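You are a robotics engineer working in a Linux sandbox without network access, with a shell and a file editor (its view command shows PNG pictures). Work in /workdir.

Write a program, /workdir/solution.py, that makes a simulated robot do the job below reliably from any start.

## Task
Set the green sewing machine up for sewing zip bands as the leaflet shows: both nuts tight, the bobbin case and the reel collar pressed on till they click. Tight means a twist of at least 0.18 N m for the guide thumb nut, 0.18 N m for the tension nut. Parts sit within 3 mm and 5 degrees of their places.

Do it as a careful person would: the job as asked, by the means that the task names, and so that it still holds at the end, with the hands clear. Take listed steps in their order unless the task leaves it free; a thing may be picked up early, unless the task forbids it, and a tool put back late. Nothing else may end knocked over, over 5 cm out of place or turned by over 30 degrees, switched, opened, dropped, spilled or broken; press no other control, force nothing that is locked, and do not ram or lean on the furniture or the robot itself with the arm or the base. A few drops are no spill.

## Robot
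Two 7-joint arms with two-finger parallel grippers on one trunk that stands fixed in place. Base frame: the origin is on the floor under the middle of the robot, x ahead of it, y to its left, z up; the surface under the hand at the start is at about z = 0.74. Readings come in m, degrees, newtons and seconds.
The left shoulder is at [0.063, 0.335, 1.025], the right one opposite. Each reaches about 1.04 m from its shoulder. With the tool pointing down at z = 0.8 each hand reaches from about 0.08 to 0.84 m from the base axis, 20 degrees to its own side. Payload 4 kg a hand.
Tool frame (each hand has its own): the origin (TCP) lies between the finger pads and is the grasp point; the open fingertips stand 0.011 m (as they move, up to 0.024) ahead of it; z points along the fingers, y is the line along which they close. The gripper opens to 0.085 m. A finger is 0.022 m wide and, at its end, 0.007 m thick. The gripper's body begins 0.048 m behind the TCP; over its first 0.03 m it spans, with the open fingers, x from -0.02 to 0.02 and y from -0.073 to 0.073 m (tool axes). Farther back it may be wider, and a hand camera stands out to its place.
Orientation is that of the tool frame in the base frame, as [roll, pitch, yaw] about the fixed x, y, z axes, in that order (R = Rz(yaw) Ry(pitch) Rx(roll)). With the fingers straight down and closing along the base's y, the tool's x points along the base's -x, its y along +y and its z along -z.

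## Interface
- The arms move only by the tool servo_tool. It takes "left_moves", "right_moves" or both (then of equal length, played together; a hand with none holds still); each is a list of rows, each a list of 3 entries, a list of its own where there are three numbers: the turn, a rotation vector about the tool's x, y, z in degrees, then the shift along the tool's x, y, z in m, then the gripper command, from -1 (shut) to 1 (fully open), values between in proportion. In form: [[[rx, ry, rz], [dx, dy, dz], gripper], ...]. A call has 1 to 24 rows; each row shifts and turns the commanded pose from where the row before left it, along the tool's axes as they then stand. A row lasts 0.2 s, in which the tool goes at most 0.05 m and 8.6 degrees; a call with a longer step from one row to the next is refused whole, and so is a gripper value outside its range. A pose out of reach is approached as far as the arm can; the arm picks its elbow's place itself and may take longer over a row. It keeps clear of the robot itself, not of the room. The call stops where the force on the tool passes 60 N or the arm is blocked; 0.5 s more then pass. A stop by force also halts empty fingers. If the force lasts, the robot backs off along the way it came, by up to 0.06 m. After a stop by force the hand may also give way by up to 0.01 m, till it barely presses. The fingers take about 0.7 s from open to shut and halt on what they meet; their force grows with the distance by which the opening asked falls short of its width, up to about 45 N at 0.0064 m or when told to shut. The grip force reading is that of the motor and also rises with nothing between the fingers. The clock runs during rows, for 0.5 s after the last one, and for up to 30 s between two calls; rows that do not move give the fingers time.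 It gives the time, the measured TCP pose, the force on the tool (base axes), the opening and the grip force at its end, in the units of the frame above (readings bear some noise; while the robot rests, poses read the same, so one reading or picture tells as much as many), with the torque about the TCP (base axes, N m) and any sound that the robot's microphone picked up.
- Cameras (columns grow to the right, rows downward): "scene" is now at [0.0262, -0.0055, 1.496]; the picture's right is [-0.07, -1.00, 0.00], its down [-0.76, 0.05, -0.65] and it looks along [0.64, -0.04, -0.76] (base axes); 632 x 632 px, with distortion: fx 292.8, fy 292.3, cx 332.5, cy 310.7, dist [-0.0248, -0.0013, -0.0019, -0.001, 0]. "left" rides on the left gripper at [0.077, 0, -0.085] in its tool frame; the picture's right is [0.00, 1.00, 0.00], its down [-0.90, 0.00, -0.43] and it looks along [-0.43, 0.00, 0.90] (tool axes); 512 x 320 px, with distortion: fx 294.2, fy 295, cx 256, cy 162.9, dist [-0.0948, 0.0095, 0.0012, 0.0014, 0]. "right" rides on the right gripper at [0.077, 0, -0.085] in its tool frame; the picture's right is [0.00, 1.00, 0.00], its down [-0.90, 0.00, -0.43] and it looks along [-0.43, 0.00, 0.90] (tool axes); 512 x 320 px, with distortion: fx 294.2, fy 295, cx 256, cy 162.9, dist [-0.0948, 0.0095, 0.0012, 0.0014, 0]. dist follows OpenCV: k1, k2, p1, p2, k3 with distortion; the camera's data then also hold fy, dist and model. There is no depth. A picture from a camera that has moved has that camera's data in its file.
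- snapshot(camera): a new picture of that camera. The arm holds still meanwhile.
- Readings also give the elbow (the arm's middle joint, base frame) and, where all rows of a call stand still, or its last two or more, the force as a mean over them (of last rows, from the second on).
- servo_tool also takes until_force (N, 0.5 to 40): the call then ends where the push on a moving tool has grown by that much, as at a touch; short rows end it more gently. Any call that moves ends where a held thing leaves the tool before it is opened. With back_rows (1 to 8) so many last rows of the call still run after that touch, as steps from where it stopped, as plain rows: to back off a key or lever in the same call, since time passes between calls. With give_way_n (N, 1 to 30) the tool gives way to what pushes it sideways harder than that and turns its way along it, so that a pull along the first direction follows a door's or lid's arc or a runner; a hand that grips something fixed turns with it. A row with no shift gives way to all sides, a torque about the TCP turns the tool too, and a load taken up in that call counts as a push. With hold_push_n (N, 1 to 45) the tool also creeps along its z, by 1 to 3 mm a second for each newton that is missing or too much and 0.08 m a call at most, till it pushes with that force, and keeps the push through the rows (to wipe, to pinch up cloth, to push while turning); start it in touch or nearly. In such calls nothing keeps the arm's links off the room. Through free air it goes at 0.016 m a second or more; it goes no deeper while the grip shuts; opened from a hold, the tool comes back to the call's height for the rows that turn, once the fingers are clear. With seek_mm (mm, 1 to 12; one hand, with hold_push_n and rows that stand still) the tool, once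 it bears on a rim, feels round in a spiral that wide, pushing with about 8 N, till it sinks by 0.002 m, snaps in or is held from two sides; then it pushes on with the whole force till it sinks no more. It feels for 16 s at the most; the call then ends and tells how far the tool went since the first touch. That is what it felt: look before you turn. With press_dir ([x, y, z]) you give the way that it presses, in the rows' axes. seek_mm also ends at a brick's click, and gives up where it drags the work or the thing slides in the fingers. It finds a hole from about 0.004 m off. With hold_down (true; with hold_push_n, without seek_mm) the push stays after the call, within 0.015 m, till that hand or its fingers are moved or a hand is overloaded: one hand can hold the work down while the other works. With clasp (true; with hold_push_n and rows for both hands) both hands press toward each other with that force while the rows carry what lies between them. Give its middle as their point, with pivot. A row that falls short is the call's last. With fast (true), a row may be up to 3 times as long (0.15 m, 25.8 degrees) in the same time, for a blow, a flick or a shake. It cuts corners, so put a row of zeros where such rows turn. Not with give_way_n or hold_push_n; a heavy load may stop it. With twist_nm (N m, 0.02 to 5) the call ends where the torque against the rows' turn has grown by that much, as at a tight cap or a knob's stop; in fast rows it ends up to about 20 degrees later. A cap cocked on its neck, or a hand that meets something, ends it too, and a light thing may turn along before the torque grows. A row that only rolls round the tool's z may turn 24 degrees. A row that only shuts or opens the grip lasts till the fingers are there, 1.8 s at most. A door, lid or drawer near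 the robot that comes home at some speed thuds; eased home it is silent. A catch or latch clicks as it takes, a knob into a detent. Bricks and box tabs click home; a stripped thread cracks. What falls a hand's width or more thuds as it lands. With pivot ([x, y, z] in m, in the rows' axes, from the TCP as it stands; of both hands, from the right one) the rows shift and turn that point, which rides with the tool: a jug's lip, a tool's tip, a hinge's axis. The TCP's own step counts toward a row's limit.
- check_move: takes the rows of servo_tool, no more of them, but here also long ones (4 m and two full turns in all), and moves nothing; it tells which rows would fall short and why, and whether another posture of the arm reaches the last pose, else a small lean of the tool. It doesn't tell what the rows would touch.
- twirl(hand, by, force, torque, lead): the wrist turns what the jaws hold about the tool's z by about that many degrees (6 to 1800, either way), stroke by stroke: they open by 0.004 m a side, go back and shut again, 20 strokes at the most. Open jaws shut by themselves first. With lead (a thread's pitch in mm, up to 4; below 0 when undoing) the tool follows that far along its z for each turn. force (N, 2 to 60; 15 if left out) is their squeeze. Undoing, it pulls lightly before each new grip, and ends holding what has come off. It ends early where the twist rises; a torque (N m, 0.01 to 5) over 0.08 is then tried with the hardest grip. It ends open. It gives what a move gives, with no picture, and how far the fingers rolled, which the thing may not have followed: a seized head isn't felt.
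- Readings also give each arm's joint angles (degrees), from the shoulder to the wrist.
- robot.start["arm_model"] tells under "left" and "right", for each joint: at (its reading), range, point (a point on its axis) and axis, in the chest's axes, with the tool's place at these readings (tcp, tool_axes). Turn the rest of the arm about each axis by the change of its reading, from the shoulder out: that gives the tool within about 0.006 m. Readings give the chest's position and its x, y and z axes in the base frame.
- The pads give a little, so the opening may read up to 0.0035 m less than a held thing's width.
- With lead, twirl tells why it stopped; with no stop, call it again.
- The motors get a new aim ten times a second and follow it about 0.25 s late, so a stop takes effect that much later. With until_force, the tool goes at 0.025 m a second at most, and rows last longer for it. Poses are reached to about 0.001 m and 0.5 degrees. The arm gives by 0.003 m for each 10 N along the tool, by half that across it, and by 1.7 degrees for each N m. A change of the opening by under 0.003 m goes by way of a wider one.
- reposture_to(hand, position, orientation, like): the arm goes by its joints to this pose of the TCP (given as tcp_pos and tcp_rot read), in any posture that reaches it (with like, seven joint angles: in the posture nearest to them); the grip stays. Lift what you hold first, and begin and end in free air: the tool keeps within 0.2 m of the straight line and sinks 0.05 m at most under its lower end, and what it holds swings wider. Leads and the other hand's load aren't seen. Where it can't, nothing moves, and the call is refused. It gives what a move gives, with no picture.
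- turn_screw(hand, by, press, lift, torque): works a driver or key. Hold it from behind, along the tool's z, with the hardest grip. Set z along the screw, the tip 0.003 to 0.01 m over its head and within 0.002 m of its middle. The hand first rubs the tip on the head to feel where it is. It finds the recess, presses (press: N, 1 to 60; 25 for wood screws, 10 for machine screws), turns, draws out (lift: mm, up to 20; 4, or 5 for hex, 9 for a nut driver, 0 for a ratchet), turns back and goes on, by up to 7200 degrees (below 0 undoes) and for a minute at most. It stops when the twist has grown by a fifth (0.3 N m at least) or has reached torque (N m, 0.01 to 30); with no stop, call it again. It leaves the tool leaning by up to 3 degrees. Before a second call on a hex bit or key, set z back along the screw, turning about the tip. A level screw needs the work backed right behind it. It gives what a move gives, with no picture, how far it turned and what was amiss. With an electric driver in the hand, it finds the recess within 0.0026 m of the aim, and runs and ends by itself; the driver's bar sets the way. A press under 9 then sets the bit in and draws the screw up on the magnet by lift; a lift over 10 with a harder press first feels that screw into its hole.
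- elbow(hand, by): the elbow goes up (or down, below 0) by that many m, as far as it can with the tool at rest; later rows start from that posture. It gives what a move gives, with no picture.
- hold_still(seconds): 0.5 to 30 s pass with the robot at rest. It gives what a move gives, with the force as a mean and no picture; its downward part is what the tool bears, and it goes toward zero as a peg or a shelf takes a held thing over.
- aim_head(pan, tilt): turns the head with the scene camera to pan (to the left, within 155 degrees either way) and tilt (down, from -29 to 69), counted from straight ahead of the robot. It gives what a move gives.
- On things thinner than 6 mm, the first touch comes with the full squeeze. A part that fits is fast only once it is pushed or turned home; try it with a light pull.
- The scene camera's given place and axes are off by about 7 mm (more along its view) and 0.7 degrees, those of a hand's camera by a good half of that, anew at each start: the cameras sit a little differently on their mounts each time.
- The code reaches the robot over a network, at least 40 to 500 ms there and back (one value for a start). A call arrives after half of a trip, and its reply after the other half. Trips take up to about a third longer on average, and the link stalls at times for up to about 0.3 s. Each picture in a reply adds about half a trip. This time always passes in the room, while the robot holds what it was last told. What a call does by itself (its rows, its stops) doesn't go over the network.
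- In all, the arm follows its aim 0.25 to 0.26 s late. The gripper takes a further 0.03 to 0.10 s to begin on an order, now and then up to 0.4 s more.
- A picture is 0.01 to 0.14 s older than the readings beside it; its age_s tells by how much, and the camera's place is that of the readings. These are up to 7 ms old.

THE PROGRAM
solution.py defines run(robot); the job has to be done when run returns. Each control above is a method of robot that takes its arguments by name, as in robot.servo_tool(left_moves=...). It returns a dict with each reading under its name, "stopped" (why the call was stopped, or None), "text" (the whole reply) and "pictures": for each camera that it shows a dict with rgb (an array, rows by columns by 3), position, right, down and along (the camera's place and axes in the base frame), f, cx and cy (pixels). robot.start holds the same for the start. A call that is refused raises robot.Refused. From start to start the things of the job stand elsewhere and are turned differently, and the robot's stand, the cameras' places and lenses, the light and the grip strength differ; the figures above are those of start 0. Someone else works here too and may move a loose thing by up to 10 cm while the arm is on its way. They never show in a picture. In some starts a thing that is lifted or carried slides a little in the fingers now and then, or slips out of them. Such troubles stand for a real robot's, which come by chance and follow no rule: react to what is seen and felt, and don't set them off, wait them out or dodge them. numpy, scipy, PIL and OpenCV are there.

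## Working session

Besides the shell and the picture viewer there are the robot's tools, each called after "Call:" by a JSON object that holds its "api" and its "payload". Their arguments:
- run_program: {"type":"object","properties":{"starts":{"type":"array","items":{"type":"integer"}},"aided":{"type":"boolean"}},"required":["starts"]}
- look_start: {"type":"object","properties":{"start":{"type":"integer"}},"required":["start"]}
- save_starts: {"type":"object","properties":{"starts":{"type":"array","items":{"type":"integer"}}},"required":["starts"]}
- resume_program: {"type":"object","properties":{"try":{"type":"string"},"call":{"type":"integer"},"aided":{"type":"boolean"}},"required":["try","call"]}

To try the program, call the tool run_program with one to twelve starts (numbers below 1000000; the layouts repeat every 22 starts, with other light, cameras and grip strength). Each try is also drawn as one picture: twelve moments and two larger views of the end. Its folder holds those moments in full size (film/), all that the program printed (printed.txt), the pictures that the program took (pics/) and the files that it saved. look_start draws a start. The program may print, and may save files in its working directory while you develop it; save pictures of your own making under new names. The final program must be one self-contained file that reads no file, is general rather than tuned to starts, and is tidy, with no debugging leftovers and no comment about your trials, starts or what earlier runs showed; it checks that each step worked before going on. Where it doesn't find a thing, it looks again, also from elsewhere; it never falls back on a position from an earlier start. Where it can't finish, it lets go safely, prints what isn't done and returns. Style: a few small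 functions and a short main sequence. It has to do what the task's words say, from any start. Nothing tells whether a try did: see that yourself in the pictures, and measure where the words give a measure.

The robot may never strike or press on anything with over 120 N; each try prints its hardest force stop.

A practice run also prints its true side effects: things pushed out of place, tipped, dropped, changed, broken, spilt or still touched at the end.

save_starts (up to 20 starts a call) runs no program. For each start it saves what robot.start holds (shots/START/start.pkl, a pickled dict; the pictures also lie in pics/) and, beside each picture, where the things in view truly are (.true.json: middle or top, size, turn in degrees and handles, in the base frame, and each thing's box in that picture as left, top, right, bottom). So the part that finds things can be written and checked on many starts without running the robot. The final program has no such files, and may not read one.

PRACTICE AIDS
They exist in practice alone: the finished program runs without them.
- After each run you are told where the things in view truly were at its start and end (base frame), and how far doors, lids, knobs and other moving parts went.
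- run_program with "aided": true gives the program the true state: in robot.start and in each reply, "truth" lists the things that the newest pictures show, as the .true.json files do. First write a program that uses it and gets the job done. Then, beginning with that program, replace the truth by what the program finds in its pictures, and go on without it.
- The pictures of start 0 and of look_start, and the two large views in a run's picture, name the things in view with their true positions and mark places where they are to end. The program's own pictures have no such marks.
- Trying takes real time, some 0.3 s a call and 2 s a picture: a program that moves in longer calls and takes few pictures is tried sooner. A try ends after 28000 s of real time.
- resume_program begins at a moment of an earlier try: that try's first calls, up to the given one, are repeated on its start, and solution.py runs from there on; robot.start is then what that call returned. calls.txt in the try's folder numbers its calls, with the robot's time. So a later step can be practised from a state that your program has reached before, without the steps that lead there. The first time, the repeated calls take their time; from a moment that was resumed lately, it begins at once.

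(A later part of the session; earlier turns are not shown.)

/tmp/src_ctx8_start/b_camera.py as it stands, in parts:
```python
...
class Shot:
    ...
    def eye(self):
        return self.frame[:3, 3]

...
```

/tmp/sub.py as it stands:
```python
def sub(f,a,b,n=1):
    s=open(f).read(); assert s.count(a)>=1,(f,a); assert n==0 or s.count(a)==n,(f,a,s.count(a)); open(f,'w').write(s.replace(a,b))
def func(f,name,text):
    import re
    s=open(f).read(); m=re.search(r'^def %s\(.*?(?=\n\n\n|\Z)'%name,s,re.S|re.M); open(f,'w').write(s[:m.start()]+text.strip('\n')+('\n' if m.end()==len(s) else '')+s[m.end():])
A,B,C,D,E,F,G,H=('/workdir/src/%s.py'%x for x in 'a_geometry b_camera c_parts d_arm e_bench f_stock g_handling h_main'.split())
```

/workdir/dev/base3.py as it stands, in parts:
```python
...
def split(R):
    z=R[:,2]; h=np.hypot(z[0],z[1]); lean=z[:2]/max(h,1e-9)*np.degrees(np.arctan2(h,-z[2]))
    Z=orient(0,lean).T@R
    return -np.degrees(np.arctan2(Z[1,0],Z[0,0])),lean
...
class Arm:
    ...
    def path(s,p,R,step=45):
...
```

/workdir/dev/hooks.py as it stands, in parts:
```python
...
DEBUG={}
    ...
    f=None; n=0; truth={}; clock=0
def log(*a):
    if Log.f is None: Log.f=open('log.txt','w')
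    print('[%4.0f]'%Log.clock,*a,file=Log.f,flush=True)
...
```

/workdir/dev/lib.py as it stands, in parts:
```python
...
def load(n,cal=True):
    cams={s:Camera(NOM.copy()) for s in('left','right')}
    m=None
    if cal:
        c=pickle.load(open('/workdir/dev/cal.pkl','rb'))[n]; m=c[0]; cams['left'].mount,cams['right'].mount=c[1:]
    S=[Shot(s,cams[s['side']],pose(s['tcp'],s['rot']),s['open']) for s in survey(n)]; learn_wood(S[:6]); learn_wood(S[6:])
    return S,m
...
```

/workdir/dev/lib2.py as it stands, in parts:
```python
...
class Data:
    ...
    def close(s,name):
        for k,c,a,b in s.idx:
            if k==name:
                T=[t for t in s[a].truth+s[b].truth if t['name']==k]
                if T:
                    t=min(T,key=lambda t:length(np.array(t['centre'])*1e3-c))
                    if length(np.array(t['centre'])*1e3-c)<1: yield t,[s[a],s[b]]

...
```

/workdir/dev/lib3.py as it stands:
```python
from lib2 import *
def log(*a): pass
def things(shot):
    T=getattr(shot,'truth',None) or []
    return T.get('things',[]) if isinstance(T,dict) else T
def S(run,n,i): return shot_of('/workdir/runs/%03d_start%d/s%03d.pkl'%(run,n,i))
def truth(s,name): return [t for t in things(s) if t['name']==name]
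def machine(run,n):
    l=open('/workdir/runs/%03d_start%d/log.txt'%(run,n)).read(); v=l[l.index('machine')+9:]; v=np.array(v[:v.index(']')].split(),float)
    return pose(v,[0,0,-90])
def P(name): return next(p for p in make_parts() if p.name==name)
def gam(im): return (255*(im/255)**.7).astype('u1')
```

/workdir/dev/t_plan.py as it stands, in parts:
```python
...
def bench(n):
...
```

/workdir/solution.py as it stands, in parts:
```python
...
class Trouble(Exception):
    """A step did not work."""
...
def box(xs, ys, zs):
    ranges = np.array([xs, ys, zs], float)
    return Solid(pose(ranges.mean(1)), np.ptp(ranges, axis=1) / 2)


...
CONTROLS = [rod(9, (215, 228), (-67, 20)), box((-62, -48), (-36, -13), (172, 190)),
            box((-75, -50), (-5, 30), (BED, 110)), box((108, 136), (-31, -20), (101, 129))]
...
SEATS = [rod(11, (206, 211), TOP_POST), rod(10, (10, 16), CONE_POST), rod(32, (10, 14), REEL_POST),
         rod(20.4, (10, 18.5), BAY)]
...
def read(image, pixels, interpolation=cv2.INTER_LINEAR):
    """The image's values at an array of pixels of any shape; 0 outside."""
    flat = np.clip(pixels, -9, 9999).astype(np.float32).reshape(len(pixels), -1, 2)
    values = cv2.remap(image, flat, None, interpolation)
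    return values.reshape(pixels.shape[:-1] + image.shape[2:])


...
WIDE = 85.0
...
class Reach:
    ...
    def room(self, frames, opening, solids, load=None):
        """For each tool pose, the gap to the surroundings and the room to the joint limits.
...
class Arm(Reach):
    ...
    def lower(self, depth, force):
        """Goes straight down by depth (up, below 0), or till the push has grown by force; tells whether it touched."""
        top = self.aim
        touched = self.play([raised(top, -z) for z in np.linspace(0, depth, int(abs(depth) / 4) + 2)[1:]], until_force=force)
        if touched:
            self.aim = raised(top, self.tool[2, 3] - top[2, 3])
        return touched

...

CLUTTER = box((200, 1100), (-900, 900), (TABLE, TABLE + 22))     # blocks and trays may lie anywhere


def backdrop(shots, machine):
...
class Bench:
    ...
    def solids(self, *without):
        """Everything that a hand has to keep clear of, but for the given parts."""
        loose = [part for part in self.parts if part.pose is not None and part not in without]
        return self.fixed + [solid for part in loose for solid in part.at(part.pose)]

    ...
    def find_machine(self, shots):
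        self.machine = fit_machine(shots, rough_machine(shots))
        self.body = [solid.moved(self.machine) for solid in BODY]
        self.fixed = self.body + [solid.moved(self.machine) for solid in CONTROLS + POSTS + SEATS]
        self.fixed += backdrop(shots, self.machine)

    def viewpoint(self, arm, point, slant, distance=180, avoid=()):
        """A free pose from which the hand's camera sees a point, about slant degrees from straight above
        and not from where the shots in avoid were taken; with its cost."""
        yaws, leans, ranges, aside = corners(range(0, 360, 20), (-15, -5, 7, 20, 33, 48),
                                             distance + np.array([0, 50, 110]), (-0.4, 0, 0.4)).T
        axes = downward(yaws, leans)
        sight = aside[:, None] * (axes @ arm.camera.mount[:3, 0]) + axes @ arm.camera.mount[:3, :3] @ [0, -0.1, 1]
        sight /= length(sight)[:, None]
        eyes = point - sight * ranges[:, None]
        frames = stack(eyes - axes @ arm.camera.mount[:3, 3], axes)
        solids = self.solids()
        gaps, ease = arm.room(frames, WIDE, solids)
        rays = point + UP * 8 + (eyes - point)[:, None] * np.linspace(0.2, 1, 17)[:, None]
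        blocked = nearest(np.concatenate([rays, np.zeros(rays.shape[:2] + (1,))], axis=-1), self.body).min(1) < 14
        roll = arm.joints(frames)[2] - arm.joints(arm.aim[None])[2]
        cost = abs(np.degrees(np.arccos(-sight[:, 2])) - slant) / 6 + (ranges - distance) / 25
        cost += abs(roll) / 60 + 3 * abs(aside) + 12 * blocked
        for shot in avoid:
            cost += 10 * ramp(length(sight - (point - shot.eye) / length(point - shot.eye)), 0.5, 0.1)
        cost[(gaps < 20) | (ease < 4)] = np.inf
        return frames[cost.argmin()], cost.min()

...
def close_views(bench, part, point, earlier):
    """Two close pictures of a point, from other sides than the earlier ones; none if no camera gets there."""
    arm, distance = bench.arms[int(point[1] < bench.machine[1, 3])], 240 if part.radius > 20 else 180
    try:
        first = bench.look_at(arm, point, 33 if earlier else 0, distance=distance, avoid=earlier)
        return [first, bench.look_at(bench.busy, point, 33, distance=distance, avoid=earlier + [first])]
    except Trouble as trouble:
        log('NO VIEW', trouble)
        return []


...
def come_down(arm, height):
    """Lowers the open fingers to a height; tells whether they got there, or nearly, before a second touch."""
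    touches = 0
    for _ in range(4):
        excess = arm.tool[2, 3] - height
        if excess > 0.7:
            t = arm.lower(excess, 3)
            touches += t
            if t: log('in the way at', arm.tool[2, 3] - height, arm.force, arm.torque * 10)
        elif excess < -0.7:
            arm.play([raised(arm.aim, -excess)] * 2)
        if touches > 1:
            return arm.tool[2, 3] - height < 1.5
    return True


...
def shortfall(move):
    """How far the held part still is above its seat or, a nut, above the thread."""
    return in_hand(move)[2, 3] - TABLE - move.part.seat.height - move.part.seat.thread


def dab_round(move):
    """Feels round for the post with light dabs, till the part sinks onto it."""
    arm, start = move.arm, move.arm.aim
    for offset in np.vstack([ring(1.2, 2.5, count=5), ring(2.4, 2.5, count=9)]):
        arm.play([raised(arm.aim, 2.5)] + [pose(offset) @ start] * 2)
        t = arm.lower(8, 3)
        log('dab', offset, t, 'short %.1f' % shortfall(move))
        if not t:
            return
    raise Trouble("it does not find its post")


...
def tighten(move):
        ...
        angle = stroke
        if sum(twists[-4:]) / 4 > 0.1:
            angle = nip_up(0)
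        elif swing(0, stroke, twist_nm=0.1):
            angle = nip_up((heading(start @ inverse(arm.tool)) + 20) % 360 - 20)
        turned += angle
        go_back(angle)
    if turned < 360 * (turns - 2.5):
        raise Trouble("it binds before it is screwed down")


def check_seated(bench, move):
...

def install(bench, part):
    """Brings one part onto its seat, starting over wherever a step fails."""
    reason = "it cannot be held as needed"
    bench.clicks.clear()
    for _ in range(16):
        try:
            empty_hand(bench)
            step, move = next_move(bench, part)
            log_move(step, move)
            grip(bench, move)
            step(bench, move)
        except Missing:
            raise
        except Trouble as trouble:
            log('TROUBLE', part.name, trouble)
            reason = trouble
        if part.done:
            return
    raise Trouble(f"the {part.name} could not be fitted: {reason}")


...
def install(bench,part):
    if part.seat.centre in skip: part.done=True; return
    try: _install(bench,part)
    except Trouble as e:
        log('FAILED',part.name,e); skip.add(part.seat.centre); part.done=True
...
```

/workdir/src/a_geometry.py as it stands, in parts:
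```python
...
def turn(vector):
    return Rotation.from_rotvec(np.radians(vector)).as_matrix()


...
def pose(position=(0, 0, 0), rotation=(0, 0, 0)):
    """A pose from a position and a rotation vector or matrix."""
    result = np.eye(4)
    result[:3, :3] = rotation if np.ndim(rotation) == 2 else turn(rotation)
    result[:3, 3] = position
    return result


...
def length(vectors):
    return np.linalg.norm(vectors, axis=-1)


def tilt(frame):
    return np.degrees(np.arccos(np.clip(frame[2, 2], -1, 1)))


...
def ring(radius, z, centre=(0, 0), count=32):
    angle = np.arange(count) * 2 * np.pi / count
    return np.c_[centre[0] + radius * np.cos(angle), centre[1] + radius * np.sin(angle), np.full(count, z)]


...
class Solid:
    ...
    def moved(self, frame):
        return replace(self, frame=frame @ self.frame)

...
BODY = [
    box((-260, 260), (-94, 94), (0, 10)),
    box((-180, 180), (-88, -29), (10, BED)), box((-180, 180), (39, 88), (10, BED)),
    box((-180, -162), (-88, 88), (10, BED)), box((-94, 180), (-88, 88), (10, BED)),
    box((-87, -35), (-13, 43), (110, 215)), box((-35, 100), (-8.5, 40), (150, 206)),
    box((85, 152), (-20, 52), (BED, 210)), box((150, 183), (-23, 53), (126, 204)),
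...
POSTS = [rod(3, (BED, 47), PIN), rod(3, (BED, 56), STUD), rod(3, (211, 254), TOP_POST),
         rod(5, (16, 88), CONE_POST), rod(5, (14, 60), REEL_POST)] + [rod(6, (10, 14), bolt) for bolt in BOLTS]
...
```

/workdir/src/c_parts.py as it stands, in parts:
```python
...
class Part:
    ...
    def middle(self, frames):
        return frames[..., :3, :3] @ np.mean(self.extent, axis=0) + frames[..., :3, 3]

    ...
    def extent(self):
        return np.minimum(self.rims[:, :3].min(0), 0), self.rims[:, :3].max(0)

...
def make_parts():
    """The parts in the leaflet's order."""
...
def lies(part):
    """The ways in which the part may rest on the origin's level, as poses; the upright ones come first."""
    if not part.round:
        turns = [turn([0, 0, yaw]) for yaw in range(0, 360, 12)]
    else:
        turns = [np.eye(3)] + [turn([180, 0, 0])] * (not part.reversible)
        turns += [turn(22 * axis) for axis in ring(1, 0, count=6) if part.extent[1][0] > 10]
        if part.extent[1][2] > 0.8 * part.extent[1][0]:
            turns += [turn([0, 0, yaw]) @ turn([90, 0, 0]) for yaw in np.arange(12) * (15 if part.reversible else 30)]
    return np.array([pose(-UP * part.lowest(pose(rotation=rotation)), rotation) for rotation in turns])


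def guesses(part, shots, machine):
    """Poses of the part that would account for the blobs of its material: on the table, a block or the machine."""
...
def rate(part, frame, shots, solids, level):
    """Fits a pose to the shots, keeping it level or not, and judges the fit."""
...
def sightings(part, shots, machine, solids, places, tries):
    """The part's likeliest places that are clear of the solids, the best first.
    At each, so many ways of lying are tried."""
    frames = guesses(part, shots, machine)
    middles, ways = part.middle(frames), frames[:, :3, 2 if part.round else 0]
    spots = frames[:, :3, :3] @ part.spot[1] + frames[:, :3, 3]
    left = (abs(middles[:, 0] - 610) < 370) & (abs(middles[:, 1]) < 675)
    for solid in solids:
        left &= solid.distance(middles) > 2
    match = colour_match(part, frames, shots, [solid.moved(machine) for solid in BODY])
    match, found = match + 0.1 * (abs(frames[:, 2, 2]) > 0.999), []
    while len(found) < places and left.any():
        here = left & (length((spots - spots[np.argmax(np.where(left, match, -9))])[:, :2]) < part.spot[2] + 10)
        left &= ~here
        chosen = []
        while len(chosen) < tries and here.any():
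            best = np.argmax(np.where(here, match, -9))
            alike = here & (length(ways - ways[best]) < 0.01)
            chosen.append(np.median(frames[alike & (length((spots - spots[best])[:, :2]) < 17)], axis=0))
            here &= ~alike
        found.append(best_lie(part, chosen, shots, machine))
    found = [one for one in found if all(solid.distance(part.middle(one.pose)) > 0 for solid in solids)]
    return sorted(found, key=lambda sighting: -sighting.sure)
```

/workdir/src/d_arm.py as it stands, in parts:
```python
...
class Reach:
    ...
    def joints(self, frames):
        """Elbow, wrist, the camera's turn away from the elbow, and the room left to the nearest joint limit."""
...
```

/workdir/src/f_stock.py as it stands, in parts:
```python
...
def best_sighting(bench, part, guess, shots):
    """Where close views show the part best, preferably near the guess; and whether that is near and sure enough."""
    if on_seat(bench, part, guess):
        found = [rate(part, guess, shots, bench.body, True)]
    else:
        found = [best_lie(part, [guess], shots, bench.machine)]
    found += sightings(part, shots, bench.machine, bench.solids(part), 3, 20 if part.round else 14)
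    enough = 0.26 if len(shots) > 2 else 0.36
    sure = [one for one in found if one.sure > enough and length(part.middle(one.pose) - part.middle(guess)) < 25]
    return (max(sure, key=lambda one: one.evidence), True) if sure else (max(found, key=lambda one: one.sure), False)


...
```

```bash
cd /workdir && cat dev/t_close.py && python - <<'E'
import sys; sys.path.insert(0,'/tmp')
from sub import *
sub(C,"turns += [turn(22 * axis) for axis in ring(1, 0, count=6) if part.extent[1][0] > 10]","turns += [turn(22 * axis) @ level for level in turns for axis in ring(1, 0, count=6) if part.radius > 10]")
sub(C,'''    frames = guesses(part, shots, machine)
''','''    frames = guesses(part, shots, machine)
    if not len(frames):
        return []
''')
sub(F,'''    enough = 0.26''','''    for one, other in itertools.product(found, bench.parts):
        if other.name == part.name and other.pose is not None:      # the other disc
            one.sure *= length(part.middle(one.pose) - part.middle(other.pose)) > 5
    enough = 0.26''')
E
cat > /tmp/t13.py <<'E'
import sys; sys.path.insert(0,'/workdir/dev')
from lib3 import *
import re
for n,name in [(3,'bobbin case'),(12,'bobbin case'),(20,'bobbin case'),(20,'guide thumb nut'),(8,'guide thumb nut'),(20,'tension nut'),(3,'guide thumb nut')]:
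    m=machine(44,n); p=P(name)
    for l in open(f'/workdir/runs/044_start{n}/log.txt'):
        if 'inspect '+name in l and ', 180,' in l:
            i=int(re.search(r"'shots', (\d+)",l)[1]); V=[S(44,n,i),S(44,n,i+1)]; t=truth(V[0],name)
            G=sightings(p,V,m,[s.moved(m) for s in BODY],3,20); g=max(G,key=lambda g:g.evidence)
            print(n,name,i,'true',t and (t[0]['tilt'],(np.multiply(t[0]['centre'],1e3)-p.middle(g.pose)).round(1)),'tilt %.0f sure %.2f'%(tilt(g.pose),g.sure))
E
python /tmp/t13.py
```

```text
from lib2 import *
from multiprocessing import Pool
cv2.setNumThreads(1)
def job(n):
    D=Data(n); P={p.name:p for p in make_parts()}; sol=[s.moved(D.m) for s in BODY+POSTS]; R=[]; B=true_parts(n)
    for k in KS:
        for t,V in D.close(k):
            c=np.array(t['centre'])*1e3; t0=time.time(); part=P[k]; got=False
            C=np.array([u['centre'] for s in V for u in s.truth if u['name']==k])*1e3
            for g in sightings(part,V,D.m,sol+[s for p in B.parts if p.name!=k for s in p.at(p.pose)],3,20 if part.round else 14):
                sc,f,r=g.sure,g.pose,g.evidence
                e=part.middle(f)-C[length(C-part.middle(f)).argmin()]
                if length(e)<12 and length(part.middle(f)-c)>15: continue
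                if length(e)<12 and got: continue
                got|=length(e)<12
                R.append((k,n,length(e)<12,sc,r,e,tilt(f),t['tilt'],time.time()-t0,part.middle(f)))
    return R
KS=[NAMES[int(a)] for a in sys.argv[1:]] or NAMES
R=sum(Pool(2).map(job,range(22)),[]); f2=lambda a:np.round(a,2).tolist()
for k in KS:
    T=[r for r in R if r[0]==k and r[2]]; F=[r for r in R if r[0]==k and not r[2]]; E=np.array([r[5] for r in T])
    print(k,'missing',sorted(set(range(22))-{r[1] for r in T}),'err mean',E.mean(0),'sd',E.std(0),'max',abs(E).max(0),'t %.1f'%np.mean([r[8] for r in T]),'tilt sd %.1f'%np.median([abs(r[6]-r[7]) for r in T]))
    print('   true ',[(r[1],f2(r[3]),f2(r[4])) for r in sorted(T,key=lambda r:r[3])[:3]],'false',[(r[1],f2(r[3]),r[9].round().tolist()) for r in sorted(F,key=lambda r:-r[3])[:2]])
    w=[(r[1],round(r[6]),r[7]) for r in T if abs(r[6]-r[7])>4]
    if w: print('   tilt',w)
3 bobbin case 59 true (152, array([ 0.9, -1. , -0.8])) tilt 163 sure 0.39
3 bobbin case 63 true (152, array([-0. , -0.9, -0.9])) tilt 150 sure 0.39
12 bobbin case 23 true (165, array([-0.4,  0.4, -0.1])) tilt 168 sure 0.38
20 bobbin case 49 true (166, array([ 0.1, -0.6, -0.8])) tilt 165 sure 0.41
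20 bobbin case 54 true (166, array([-0. ,  0.7,  0.1])) tilt 159 sure 0.35
20 bobbin case 59 true (166, array([ 0. ,  0.4, -0.6])) tilt 160 sure 0.35
20 bobbin case 64 true (166, array([ 0.1,  0.3, -0.1])) tilt 164 sure 0.35
20 guide thumb nut 110 true (180, array([ 0.2,  0.3, -0.2])) tilt 180 sure 0.62
8 guide thumb nut 64 true (180, array([-0.2,  0.6,  0.2])) tilt 180 sure 0.62
8 guide thumb nut 67 true (180, array([-0.2,  0.5,  1.4])) tilt 180 sure 0.60
20 tension nut 147 true (180, array([ 0.1,  0.2, -0.3])) tilt 180 sure 0.74
3 guide thumb nut 190 true (180, array([-0.1, -0.4, -0.1])) tilt 180 sure 0.60
```

```bash
cd /workdir && time OMP_NUM_THREADS=1 python dev/t_close.py 0 4 7 8 9 2>&1 | cut -c1-220
```

```text
bobbin case missing [] err mean [-0.2  0.1  0.6] sd [0.5 0.5 0.6] max [1.5 0.9 2.1] t 1.6 tilt sd 0.0
   true  [(21, 0.48, 14.46), (16, 0.56, 21.96), (9, 0.57, 20.86)] false [(16, 0.2, [681.0, 379.0, 754.0]), (12, 0.19, [711.0, 428.0, 763.0])]
   tilt [(21, 18, 27)]
guide thumb nut missing [] err mean [ 0.  -0.4  0.9] sd [0.5 0.5 1.8] max [1.  1.1 8.9] t 2.4 tilt sd 0.0
   true  [(1, 0.57, 12.31), (3, 0.58, 12.8), (10, 0.6, 16.48)] false [(17, 0.22, [550.0, -369.0, 753.0]), (2, 0.22, [659.0, 81.0, 805.0])]
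   tilt [(2, 12, 0), (10, 174, 180)]
tension nut missing [] err mean [-0.3  0.2  0.9] sd [0.5 0.3 0.7] max [1.4 0.8 2.6] t 1.3 tilt sd 0.0
   true  [(19, 0.46, 7.5), (21, 0.61, 14.79), (6, 0.63, 16.13)] false [(13, 0.0, [567.0, 682.0, 770.0])]
cone dish missing [] err mean [-0.1 -0.2  1.2] sd [0.3 0.3 0.3] max [0.7 0.8 1.8] t 1.3 tilt sd 0.0
   true  [(1, 0.58, 28.82), (10, 0.61, 32.44), (9, 0.62, 33.07)] false [(10, 0.11, [614.0, -374.0, 753.0]), (7, 0.08, [803.0, -462.0, 747.0])]
small thread cone missing [] err mean [-0.  -0.4  0.3] sd [0.4 0.3 0.4] max [0.8 1.  0.9] t 3.5 tilt sd 0.0
   true  [(1, 0.61, 26.59), (10, 0.62, 28.16), (3, 0.63, 29.01)] false [(6, 0.19, [581.0, -557.0, 767.0]), (13, 0.18, [797.0, -442.0, 769.0])]
real	2m2.606s
user	3m35.779s
sys	0m7.957s
```

```bash
cd /workdir && cat > /tmp/t14.py <<'E'
import sys; sys.path.insert(0,'/workdir/dev')
from lib2 import *
import lib
D=Data(2); p=next(p for p in make_parts() if p.name=='guide thumb nut'); sol=[s.moved(D.m) for s in BODY+POSTS]
t,V=next(D.close(p.name)); print(t['centre'],t['tilt'],[s.eye.round() for s in V])
for tries in (20,30):
  for g in sightings(p,V,D.m,sol,3,tries)[:1]: print(p.middle(g.pose),tilt(g.pose),g.sure,g.evidence)
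L=lib.lies
lib.lies=lambda p:np.delete(L(p),range(8,14),0)
for g in sightings(p,V,D.m,sol,3,20)[:1]: print(p.middle(g.pose),tilt(g.pose),g.sure,g.evidence)
f=pose(np.multiply(t['centre'],1e3)-[0,0,8]); g=rate(p,f,V,D.body,True); print('truth',p.middle(g.pose),g.sure,g.evidence)
E
python /tmp/t14.py
```

```text
[0.791, -0.001, 0.748] 0 [array([ 790.,   -2., 1039.]), array([ 789.,   -2., 1039.])]
[791.8  -1.1 756.9] 12.426193658910137 0.6000879046711752 10.63644848707893
[791.8  -1.1 756.9] 12.426193658910137 0.6000879046711752 10.63644848707893
[791.8  -1.1 756.9] 12.426193658910137 0.6000879046711752 10.63644848707893
truth [790.4  -0.6 747.9] 0.6201366377994755 10.043722890490214
```

```bash
cd /workdir && awk '/DROP tension disc/{f=1} /FAILED/{f=0} f' runs/044_start8/log.txt | grep -v "REACH row 1" | cut -c1-110 | head -32; python - <<'E'
import re,glob,numpy as np,pickle
for f in ['runs/044_start8/joints.txt']+sorted(glob.glob('runs/043_start*/joints.txt')):
    R=np.array([[float(l.split()[0])]+[float(v) for v in l[l.rindex('[')+1:l.rindex(']')].split()] for l in open(f)])
    print(f[5:16],R[R[:,2].argmax()],R[R[:,2].argmin()])
T=pickle.load(open('dev/truth.pkl','rb'))
for t in T[8]:
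    if abs(t['centre'][1])>0.55: print(t['name'],t['centre'],t.get('size'))
E
```

```text
[ 945] DROP tension disc [ 600.  -86. 1034.]
[ 946] heard 'thud'
[ 946] TROUBLE tension disc it slipped out of the fingers
[ 946] opening 45.699999999999996 force [ 0.2 -1.   0.7]
[ 947] heard 'thud'
[1013] inspect tension disc [601. -86. 951.] -> None
[1031] inspect tension disc [600. -86. 951.] -> None
[1150] inspect tension disc [568. 147. 760.] -> None
[1161] inspect tension disc [795. 662. 748.] -> None
[1161] inspect tension disc [592.  48. 758.] -> None
[1209] inspect tension disc [601. -86. 951.] -> None
[1235] inspect tension disc [609.  29. 771.] -> None
[1248] inspect tension disc [535. 141. 756.] -> None
[1259] inspect tension disc [807. 198. 759.] -> None
[1269] inspect tension disc [574.  66. 769.] -> None
[1280] inspect tension disc [568. 147. 760.] -> None
[1291] inspect tension disc [795. 662. 748.] -> None
[1428] inspect tension disc [582. -28. 792.] -> None
[1441] inspect tension disc [795. 665. 746.] -> None
[1441] inspect tension disc [592.  48. 758.] -> None
[1460] inspect tension disc [601. -86. 951.] -> None
[1487] inspect tension disc [568. 148. 761.] -> None
[1516] inspect tension disc [609.  29. 771.] -> None
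[1529] inspect tension disc [574.  64. 773.] -> None
[1540] inspect tension disc [537. 149. 754.] -> None
[1573] inspect tension disc [582. -28. 792.] -> None
[1586] inspect tension disc [795. 665. 746.] -> None
[1709] inspect tension disc [794. 661. 751.] -> None
[1721] inspect tension disc [568. 139. 758.] -> None
[1721] inspect tension disc [592.  48. 758.] -> None
[1742] inspect tension disc [601. -86. 951.] -> None
[1759] inspect tension disc [573.  66. 769.] -> None
044_start8/ [1160.  756.  746.  779.  160.   45.  -16.] [  13.  400. -561. 1060.  180.    0.    0.]
043_start22 [  59.  401.  561. 1059.  180.    0.    0.] [ 138.  400. -561. 1060.  180.    0.    0.]
043_start26 [   7.  400.  560. 1060.  180.    0.    0.] [  13.  400. -560. 1060.  180.    0.    0.]
043_start29 [  64.  401.  561. 1058.  180.    0.    0.] [ 148.  400. -561. 1063.  180.    0.    0.]
043_start30 [1587.  400.  561. 1060.  180.    0.    0.] [ 410.  400. -561. 1059.  180.    0.    0.]
043_start31 [   8.  400.  560. 1060.  180.    0.    0.] [ 140.  401. -561. 1060.  180.    0.    0.]
043_start32 [1190.  401.  562. 1061.  180.    0.    0.] [1124.  400. -561. 1060.  180.    0.    0.]
043_start36 [   6.  400.  560. 1060.  180.    0.    0.] [  12.  400. -560. 1060.  180.    0.    0.]
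043_start38 [   7.  400.  560. 1060.  180.    0.    0.] [ 159.  401. -561. 1060.  180.    0.    0.]
043_start39 [ 468.  400.  561. 1060.  180.    0.    0.] [ 440.  399. -561. 1058.  180.    0.    0.]
043_start40 [  60.  400.  561. 1060.  180.    0.    0.] [ 397.  533. -579.  894.  180.   20.    0.]
043_start43 [   6.  400.  560. 1060.  180.    0.    0.] [  13.  400. -560. 1060.  180.    0.    0.]
043_start46 [ 414.  404.  563. 1060.  180.    0.    0.] [ 147.  402. -561. 1061.  180.    0.    0.]
scrap tray [0.567, 0.57, 0.752] [0.13, 0.11, 0.025]
brass thumb nut [0.587, 0.775, 0.86] [0.032, 0.032, 0.018]
```

View /workdir/runs/044_start8/film.png

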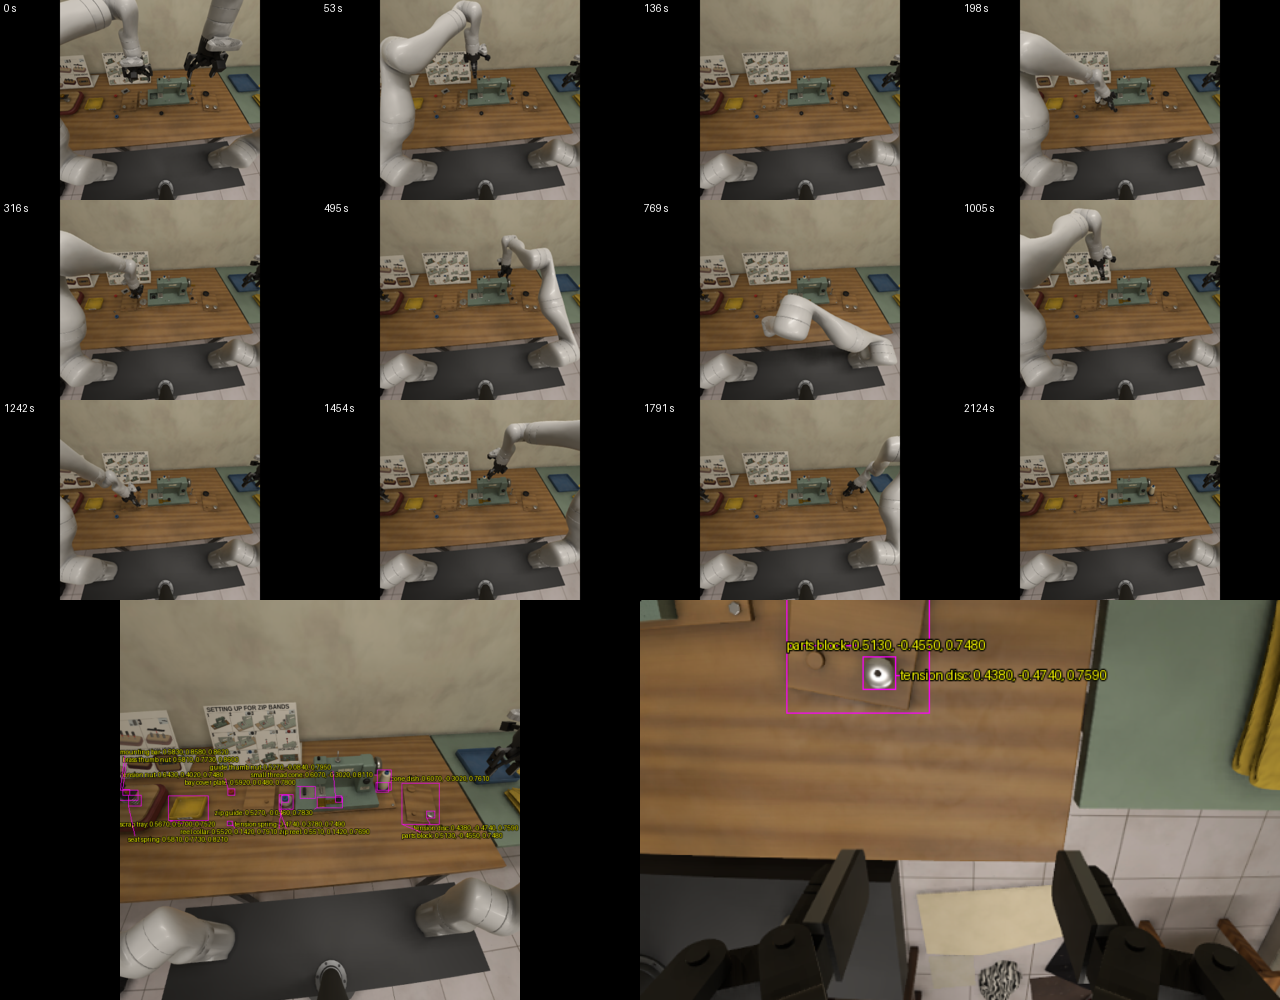

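```bash
cd /workdir && cat > /tmp/t15.py <<'E'
import sys; sys.path.insert(0,'/workdir/dev')
from lib3 import *
import collections
R=collections.defaultdict(list)
for d in sorted(glob.glob('/workdir/runs/043_start*'))+sorted(glob.glob('/workdir/runs/037_start*')):
    run,n=int(d.split('/')[-1][:3]),int(d.split('start')[1]); m=machine(run,n)
    for i in range(20):
        T=pickle.load(open(d+'/s%03d.pkl'%i,'rb'))['truth']; T=T.get('things',[]) if isinstance(T,dict) else T or []
        for t in T:
            R[t['name']].append(np.r_[np.multiply(t['centre'],1e3)-m[:3,3],np.multiply(t['size'],1e3)])
for k,v in R.items(): v=np.array(v); print(k.ljust(22),v.min(0).round().astype(int)[:3],v.max(0).round().astype(int))
s=S(43,30,0); s2=S(43,30,3); s3=S(43,30,10)
cv2.imwrite('/workdir/v/a.png',np.hstack([gam(x.rgb[::-1,::-1]) for x in (s,s2,s3)])[...,::-1])
E
python /tmp/t15.py
```

```text
large bobbin           [-121  378   21] [-31 440  21  26  26  11]
bay cover plate        [-206  178    7] [144 503  17  66  66  15]
zip guide              [-230 -486    7] [301 -28  17 104  44  14]
tension disc           [-182 -466   19] [   8 -311   19   32   32    7]
tension spring         [-134   82    9] [169 462  27  14  14  18]
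cone dish              [ -61 -391   21] [ 140 -310   21   58   58   11]
small thread cone      [-170 -513   51] [271  14  51  52  52 102]
zip reel               [-258 -135   15] [242 504  15  56  56  30]
bobbin case            [-159    7    6] [170 493  14  34  34  13]
guide thumb nut        [-211 -487    8] [288 -21  18  26  26  16]
tension nut            [-251   32    8] [142 517  18  28  28  16]
reel collar            [-174    3    6] [188 523  16  28  28  13]
parts block            [-104 -411    8] [ 64 404   8 135 210  16]
scrap tray             [-20 650  12] [-20 650  12 130 110  25]
brass thumb nut        [  0 855 120] [  0 855 120  32  32  18]
leaflet                [237 191 133] [308 399 133 420 193 265]
seat spring            [  0 855  81] [  0 855  81  37  37  50]
mounting bar           [  0 940 122] [  0 940 122 236  44  32]
folded yellow t-shirt  [-148 -895   10] [-145 -890   31  189  229   21]
delivery tray          [ 120 -810   15] [ 120 -810   15  235  235   30]
sprung seat            [  0 940  64] [  0 940  64 330 230 127]
```

View /workdir/v/a.png

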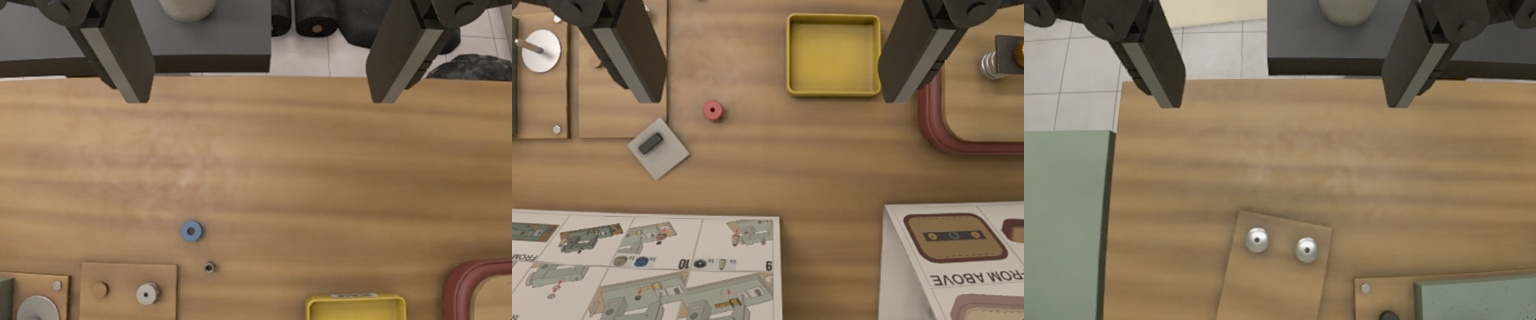

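```bash
cd /workdir && python - <<'E'
import sys; sys.path.insert(0,'/tmp')
from sub import *
sub(E,'''# blocks and trays may lie anywhere
''','''# blocks and trays may lie anywhere
OTHER_WORK = [box((side * 740, side * 1400), (-500, 500), (0, 150)) for side in (1, -1)]    # in the machine's frame
''')
sub(E,"for solid in CONTROLS + POSTS + SEATS]","for solid in CONTROLS + POSTS + SEATS + OTHER_WORK]")
sub(E,'''        solids = self.solids()
        gaps, ease = arm.room(frames, WIDE, solids)
''','''        gaps, ease = arm.room(frames, WIDE, self.solids() + [CLUTTER])
''')
sub(G,'''            t = arm.lower(excess, 3)
            touches += t
            if t: log('in the way at', arm.tool[2, 3] - height, arm.force, arm.torque * 10)
''','''            touches += arm.lower(excess, 3)
            if touches: log('in the way at', arm.tool[2, 3] - height, arm.force, arm.torque * 10)
''')
sub(G,'''        t = arm.lower(8, 3)
        log('dab', offset, t, 'short %.1f' % shortfall(move))
        if not t:
''','''        log('dab', offset, 'short %.1f' % shortfall(move))
        if not arm.lower(8, 3):
''')
sub(G,'''        raise Trouble("it binds before it is screwed down")
''','''        raise Trouble("it binds before it is screwed down")
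    print(f"{move.part.name}: bears a twist of {sum(twists[-4:]) / 4:.2f} N m")
''')
sub(H,'''            log('TROUBLE', part.name, trouble)
''','''            log('TROUBLE', part.name, trouble)
            print(f"{part.name}: {trouble}")
''')
sub(H,'''            install(bench, part)
''','''            install(bench, part)
        print("All parts are in place.")
''')
sub(F,'''    except Trouble as trouble:
        log('NO VIEW', trouble)
''','''    except Trouble:
        log('NO VIEW')
''')
E
cat > dev/build.py <<'E'
import glob,sys,re
s=''.join(open(f).read() for f in sorted(glob.glob('/workdir/src/[a-y]_*.py')))
if sys.argv[1:]==['final']:
    s=''.join(l for l in s.splitlines(True) if not re.match(r'\s*(if \w+: )?(log(_\w+)?\(|DEBUG\.)',l))
    assert not re.search(r'(?<![.\w])log\(|DEBUG|true_offset|\.reply',s)
else:
    for f in sys.argv[1:]: s+='\n\n'+open(f).read()
open('/workdir/solution.py','w').write(s); compile(s,'s','exec')
E
python dev/build.py final && wc solution.py && awk 'length>120' solution.py | wc -l; cp /tmp/sub.py dev/sub.py
sed -i 's/^def log(\*a):/def print(*a,**k):\n    import builtins\n    if "file" in k: builtins.print(*a,**k)\n    else: log("PRINT",*a)\ndef log(*a):/' dev/hooks.py; head -14 dev/hooks.py
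```

```text
 1824 11249 88846 solution.py
11
import pickle, time, traceback
DEBUG={}
np.set_printoptions(suppress=True,precision=1,linewidth=200)
class Log:
    f=None; n=0; truth={}; clock=0
def print(*a,**k):
    import builtins
    if "file" in k: builtins.print(*a,**k)
    else: log("PRINT",*a)
def log(*a):
    if Log.f is None: Log.f=open('log.txt','w')
    print('[%4.0f]'%Log.clock,*a,file=Log.f,flush=True)
_take=Arm.take
def take(self,reply):
```

```bash
cd /workdir && python dev/build.py dev/hooks.py
```

```text
(no output)
```

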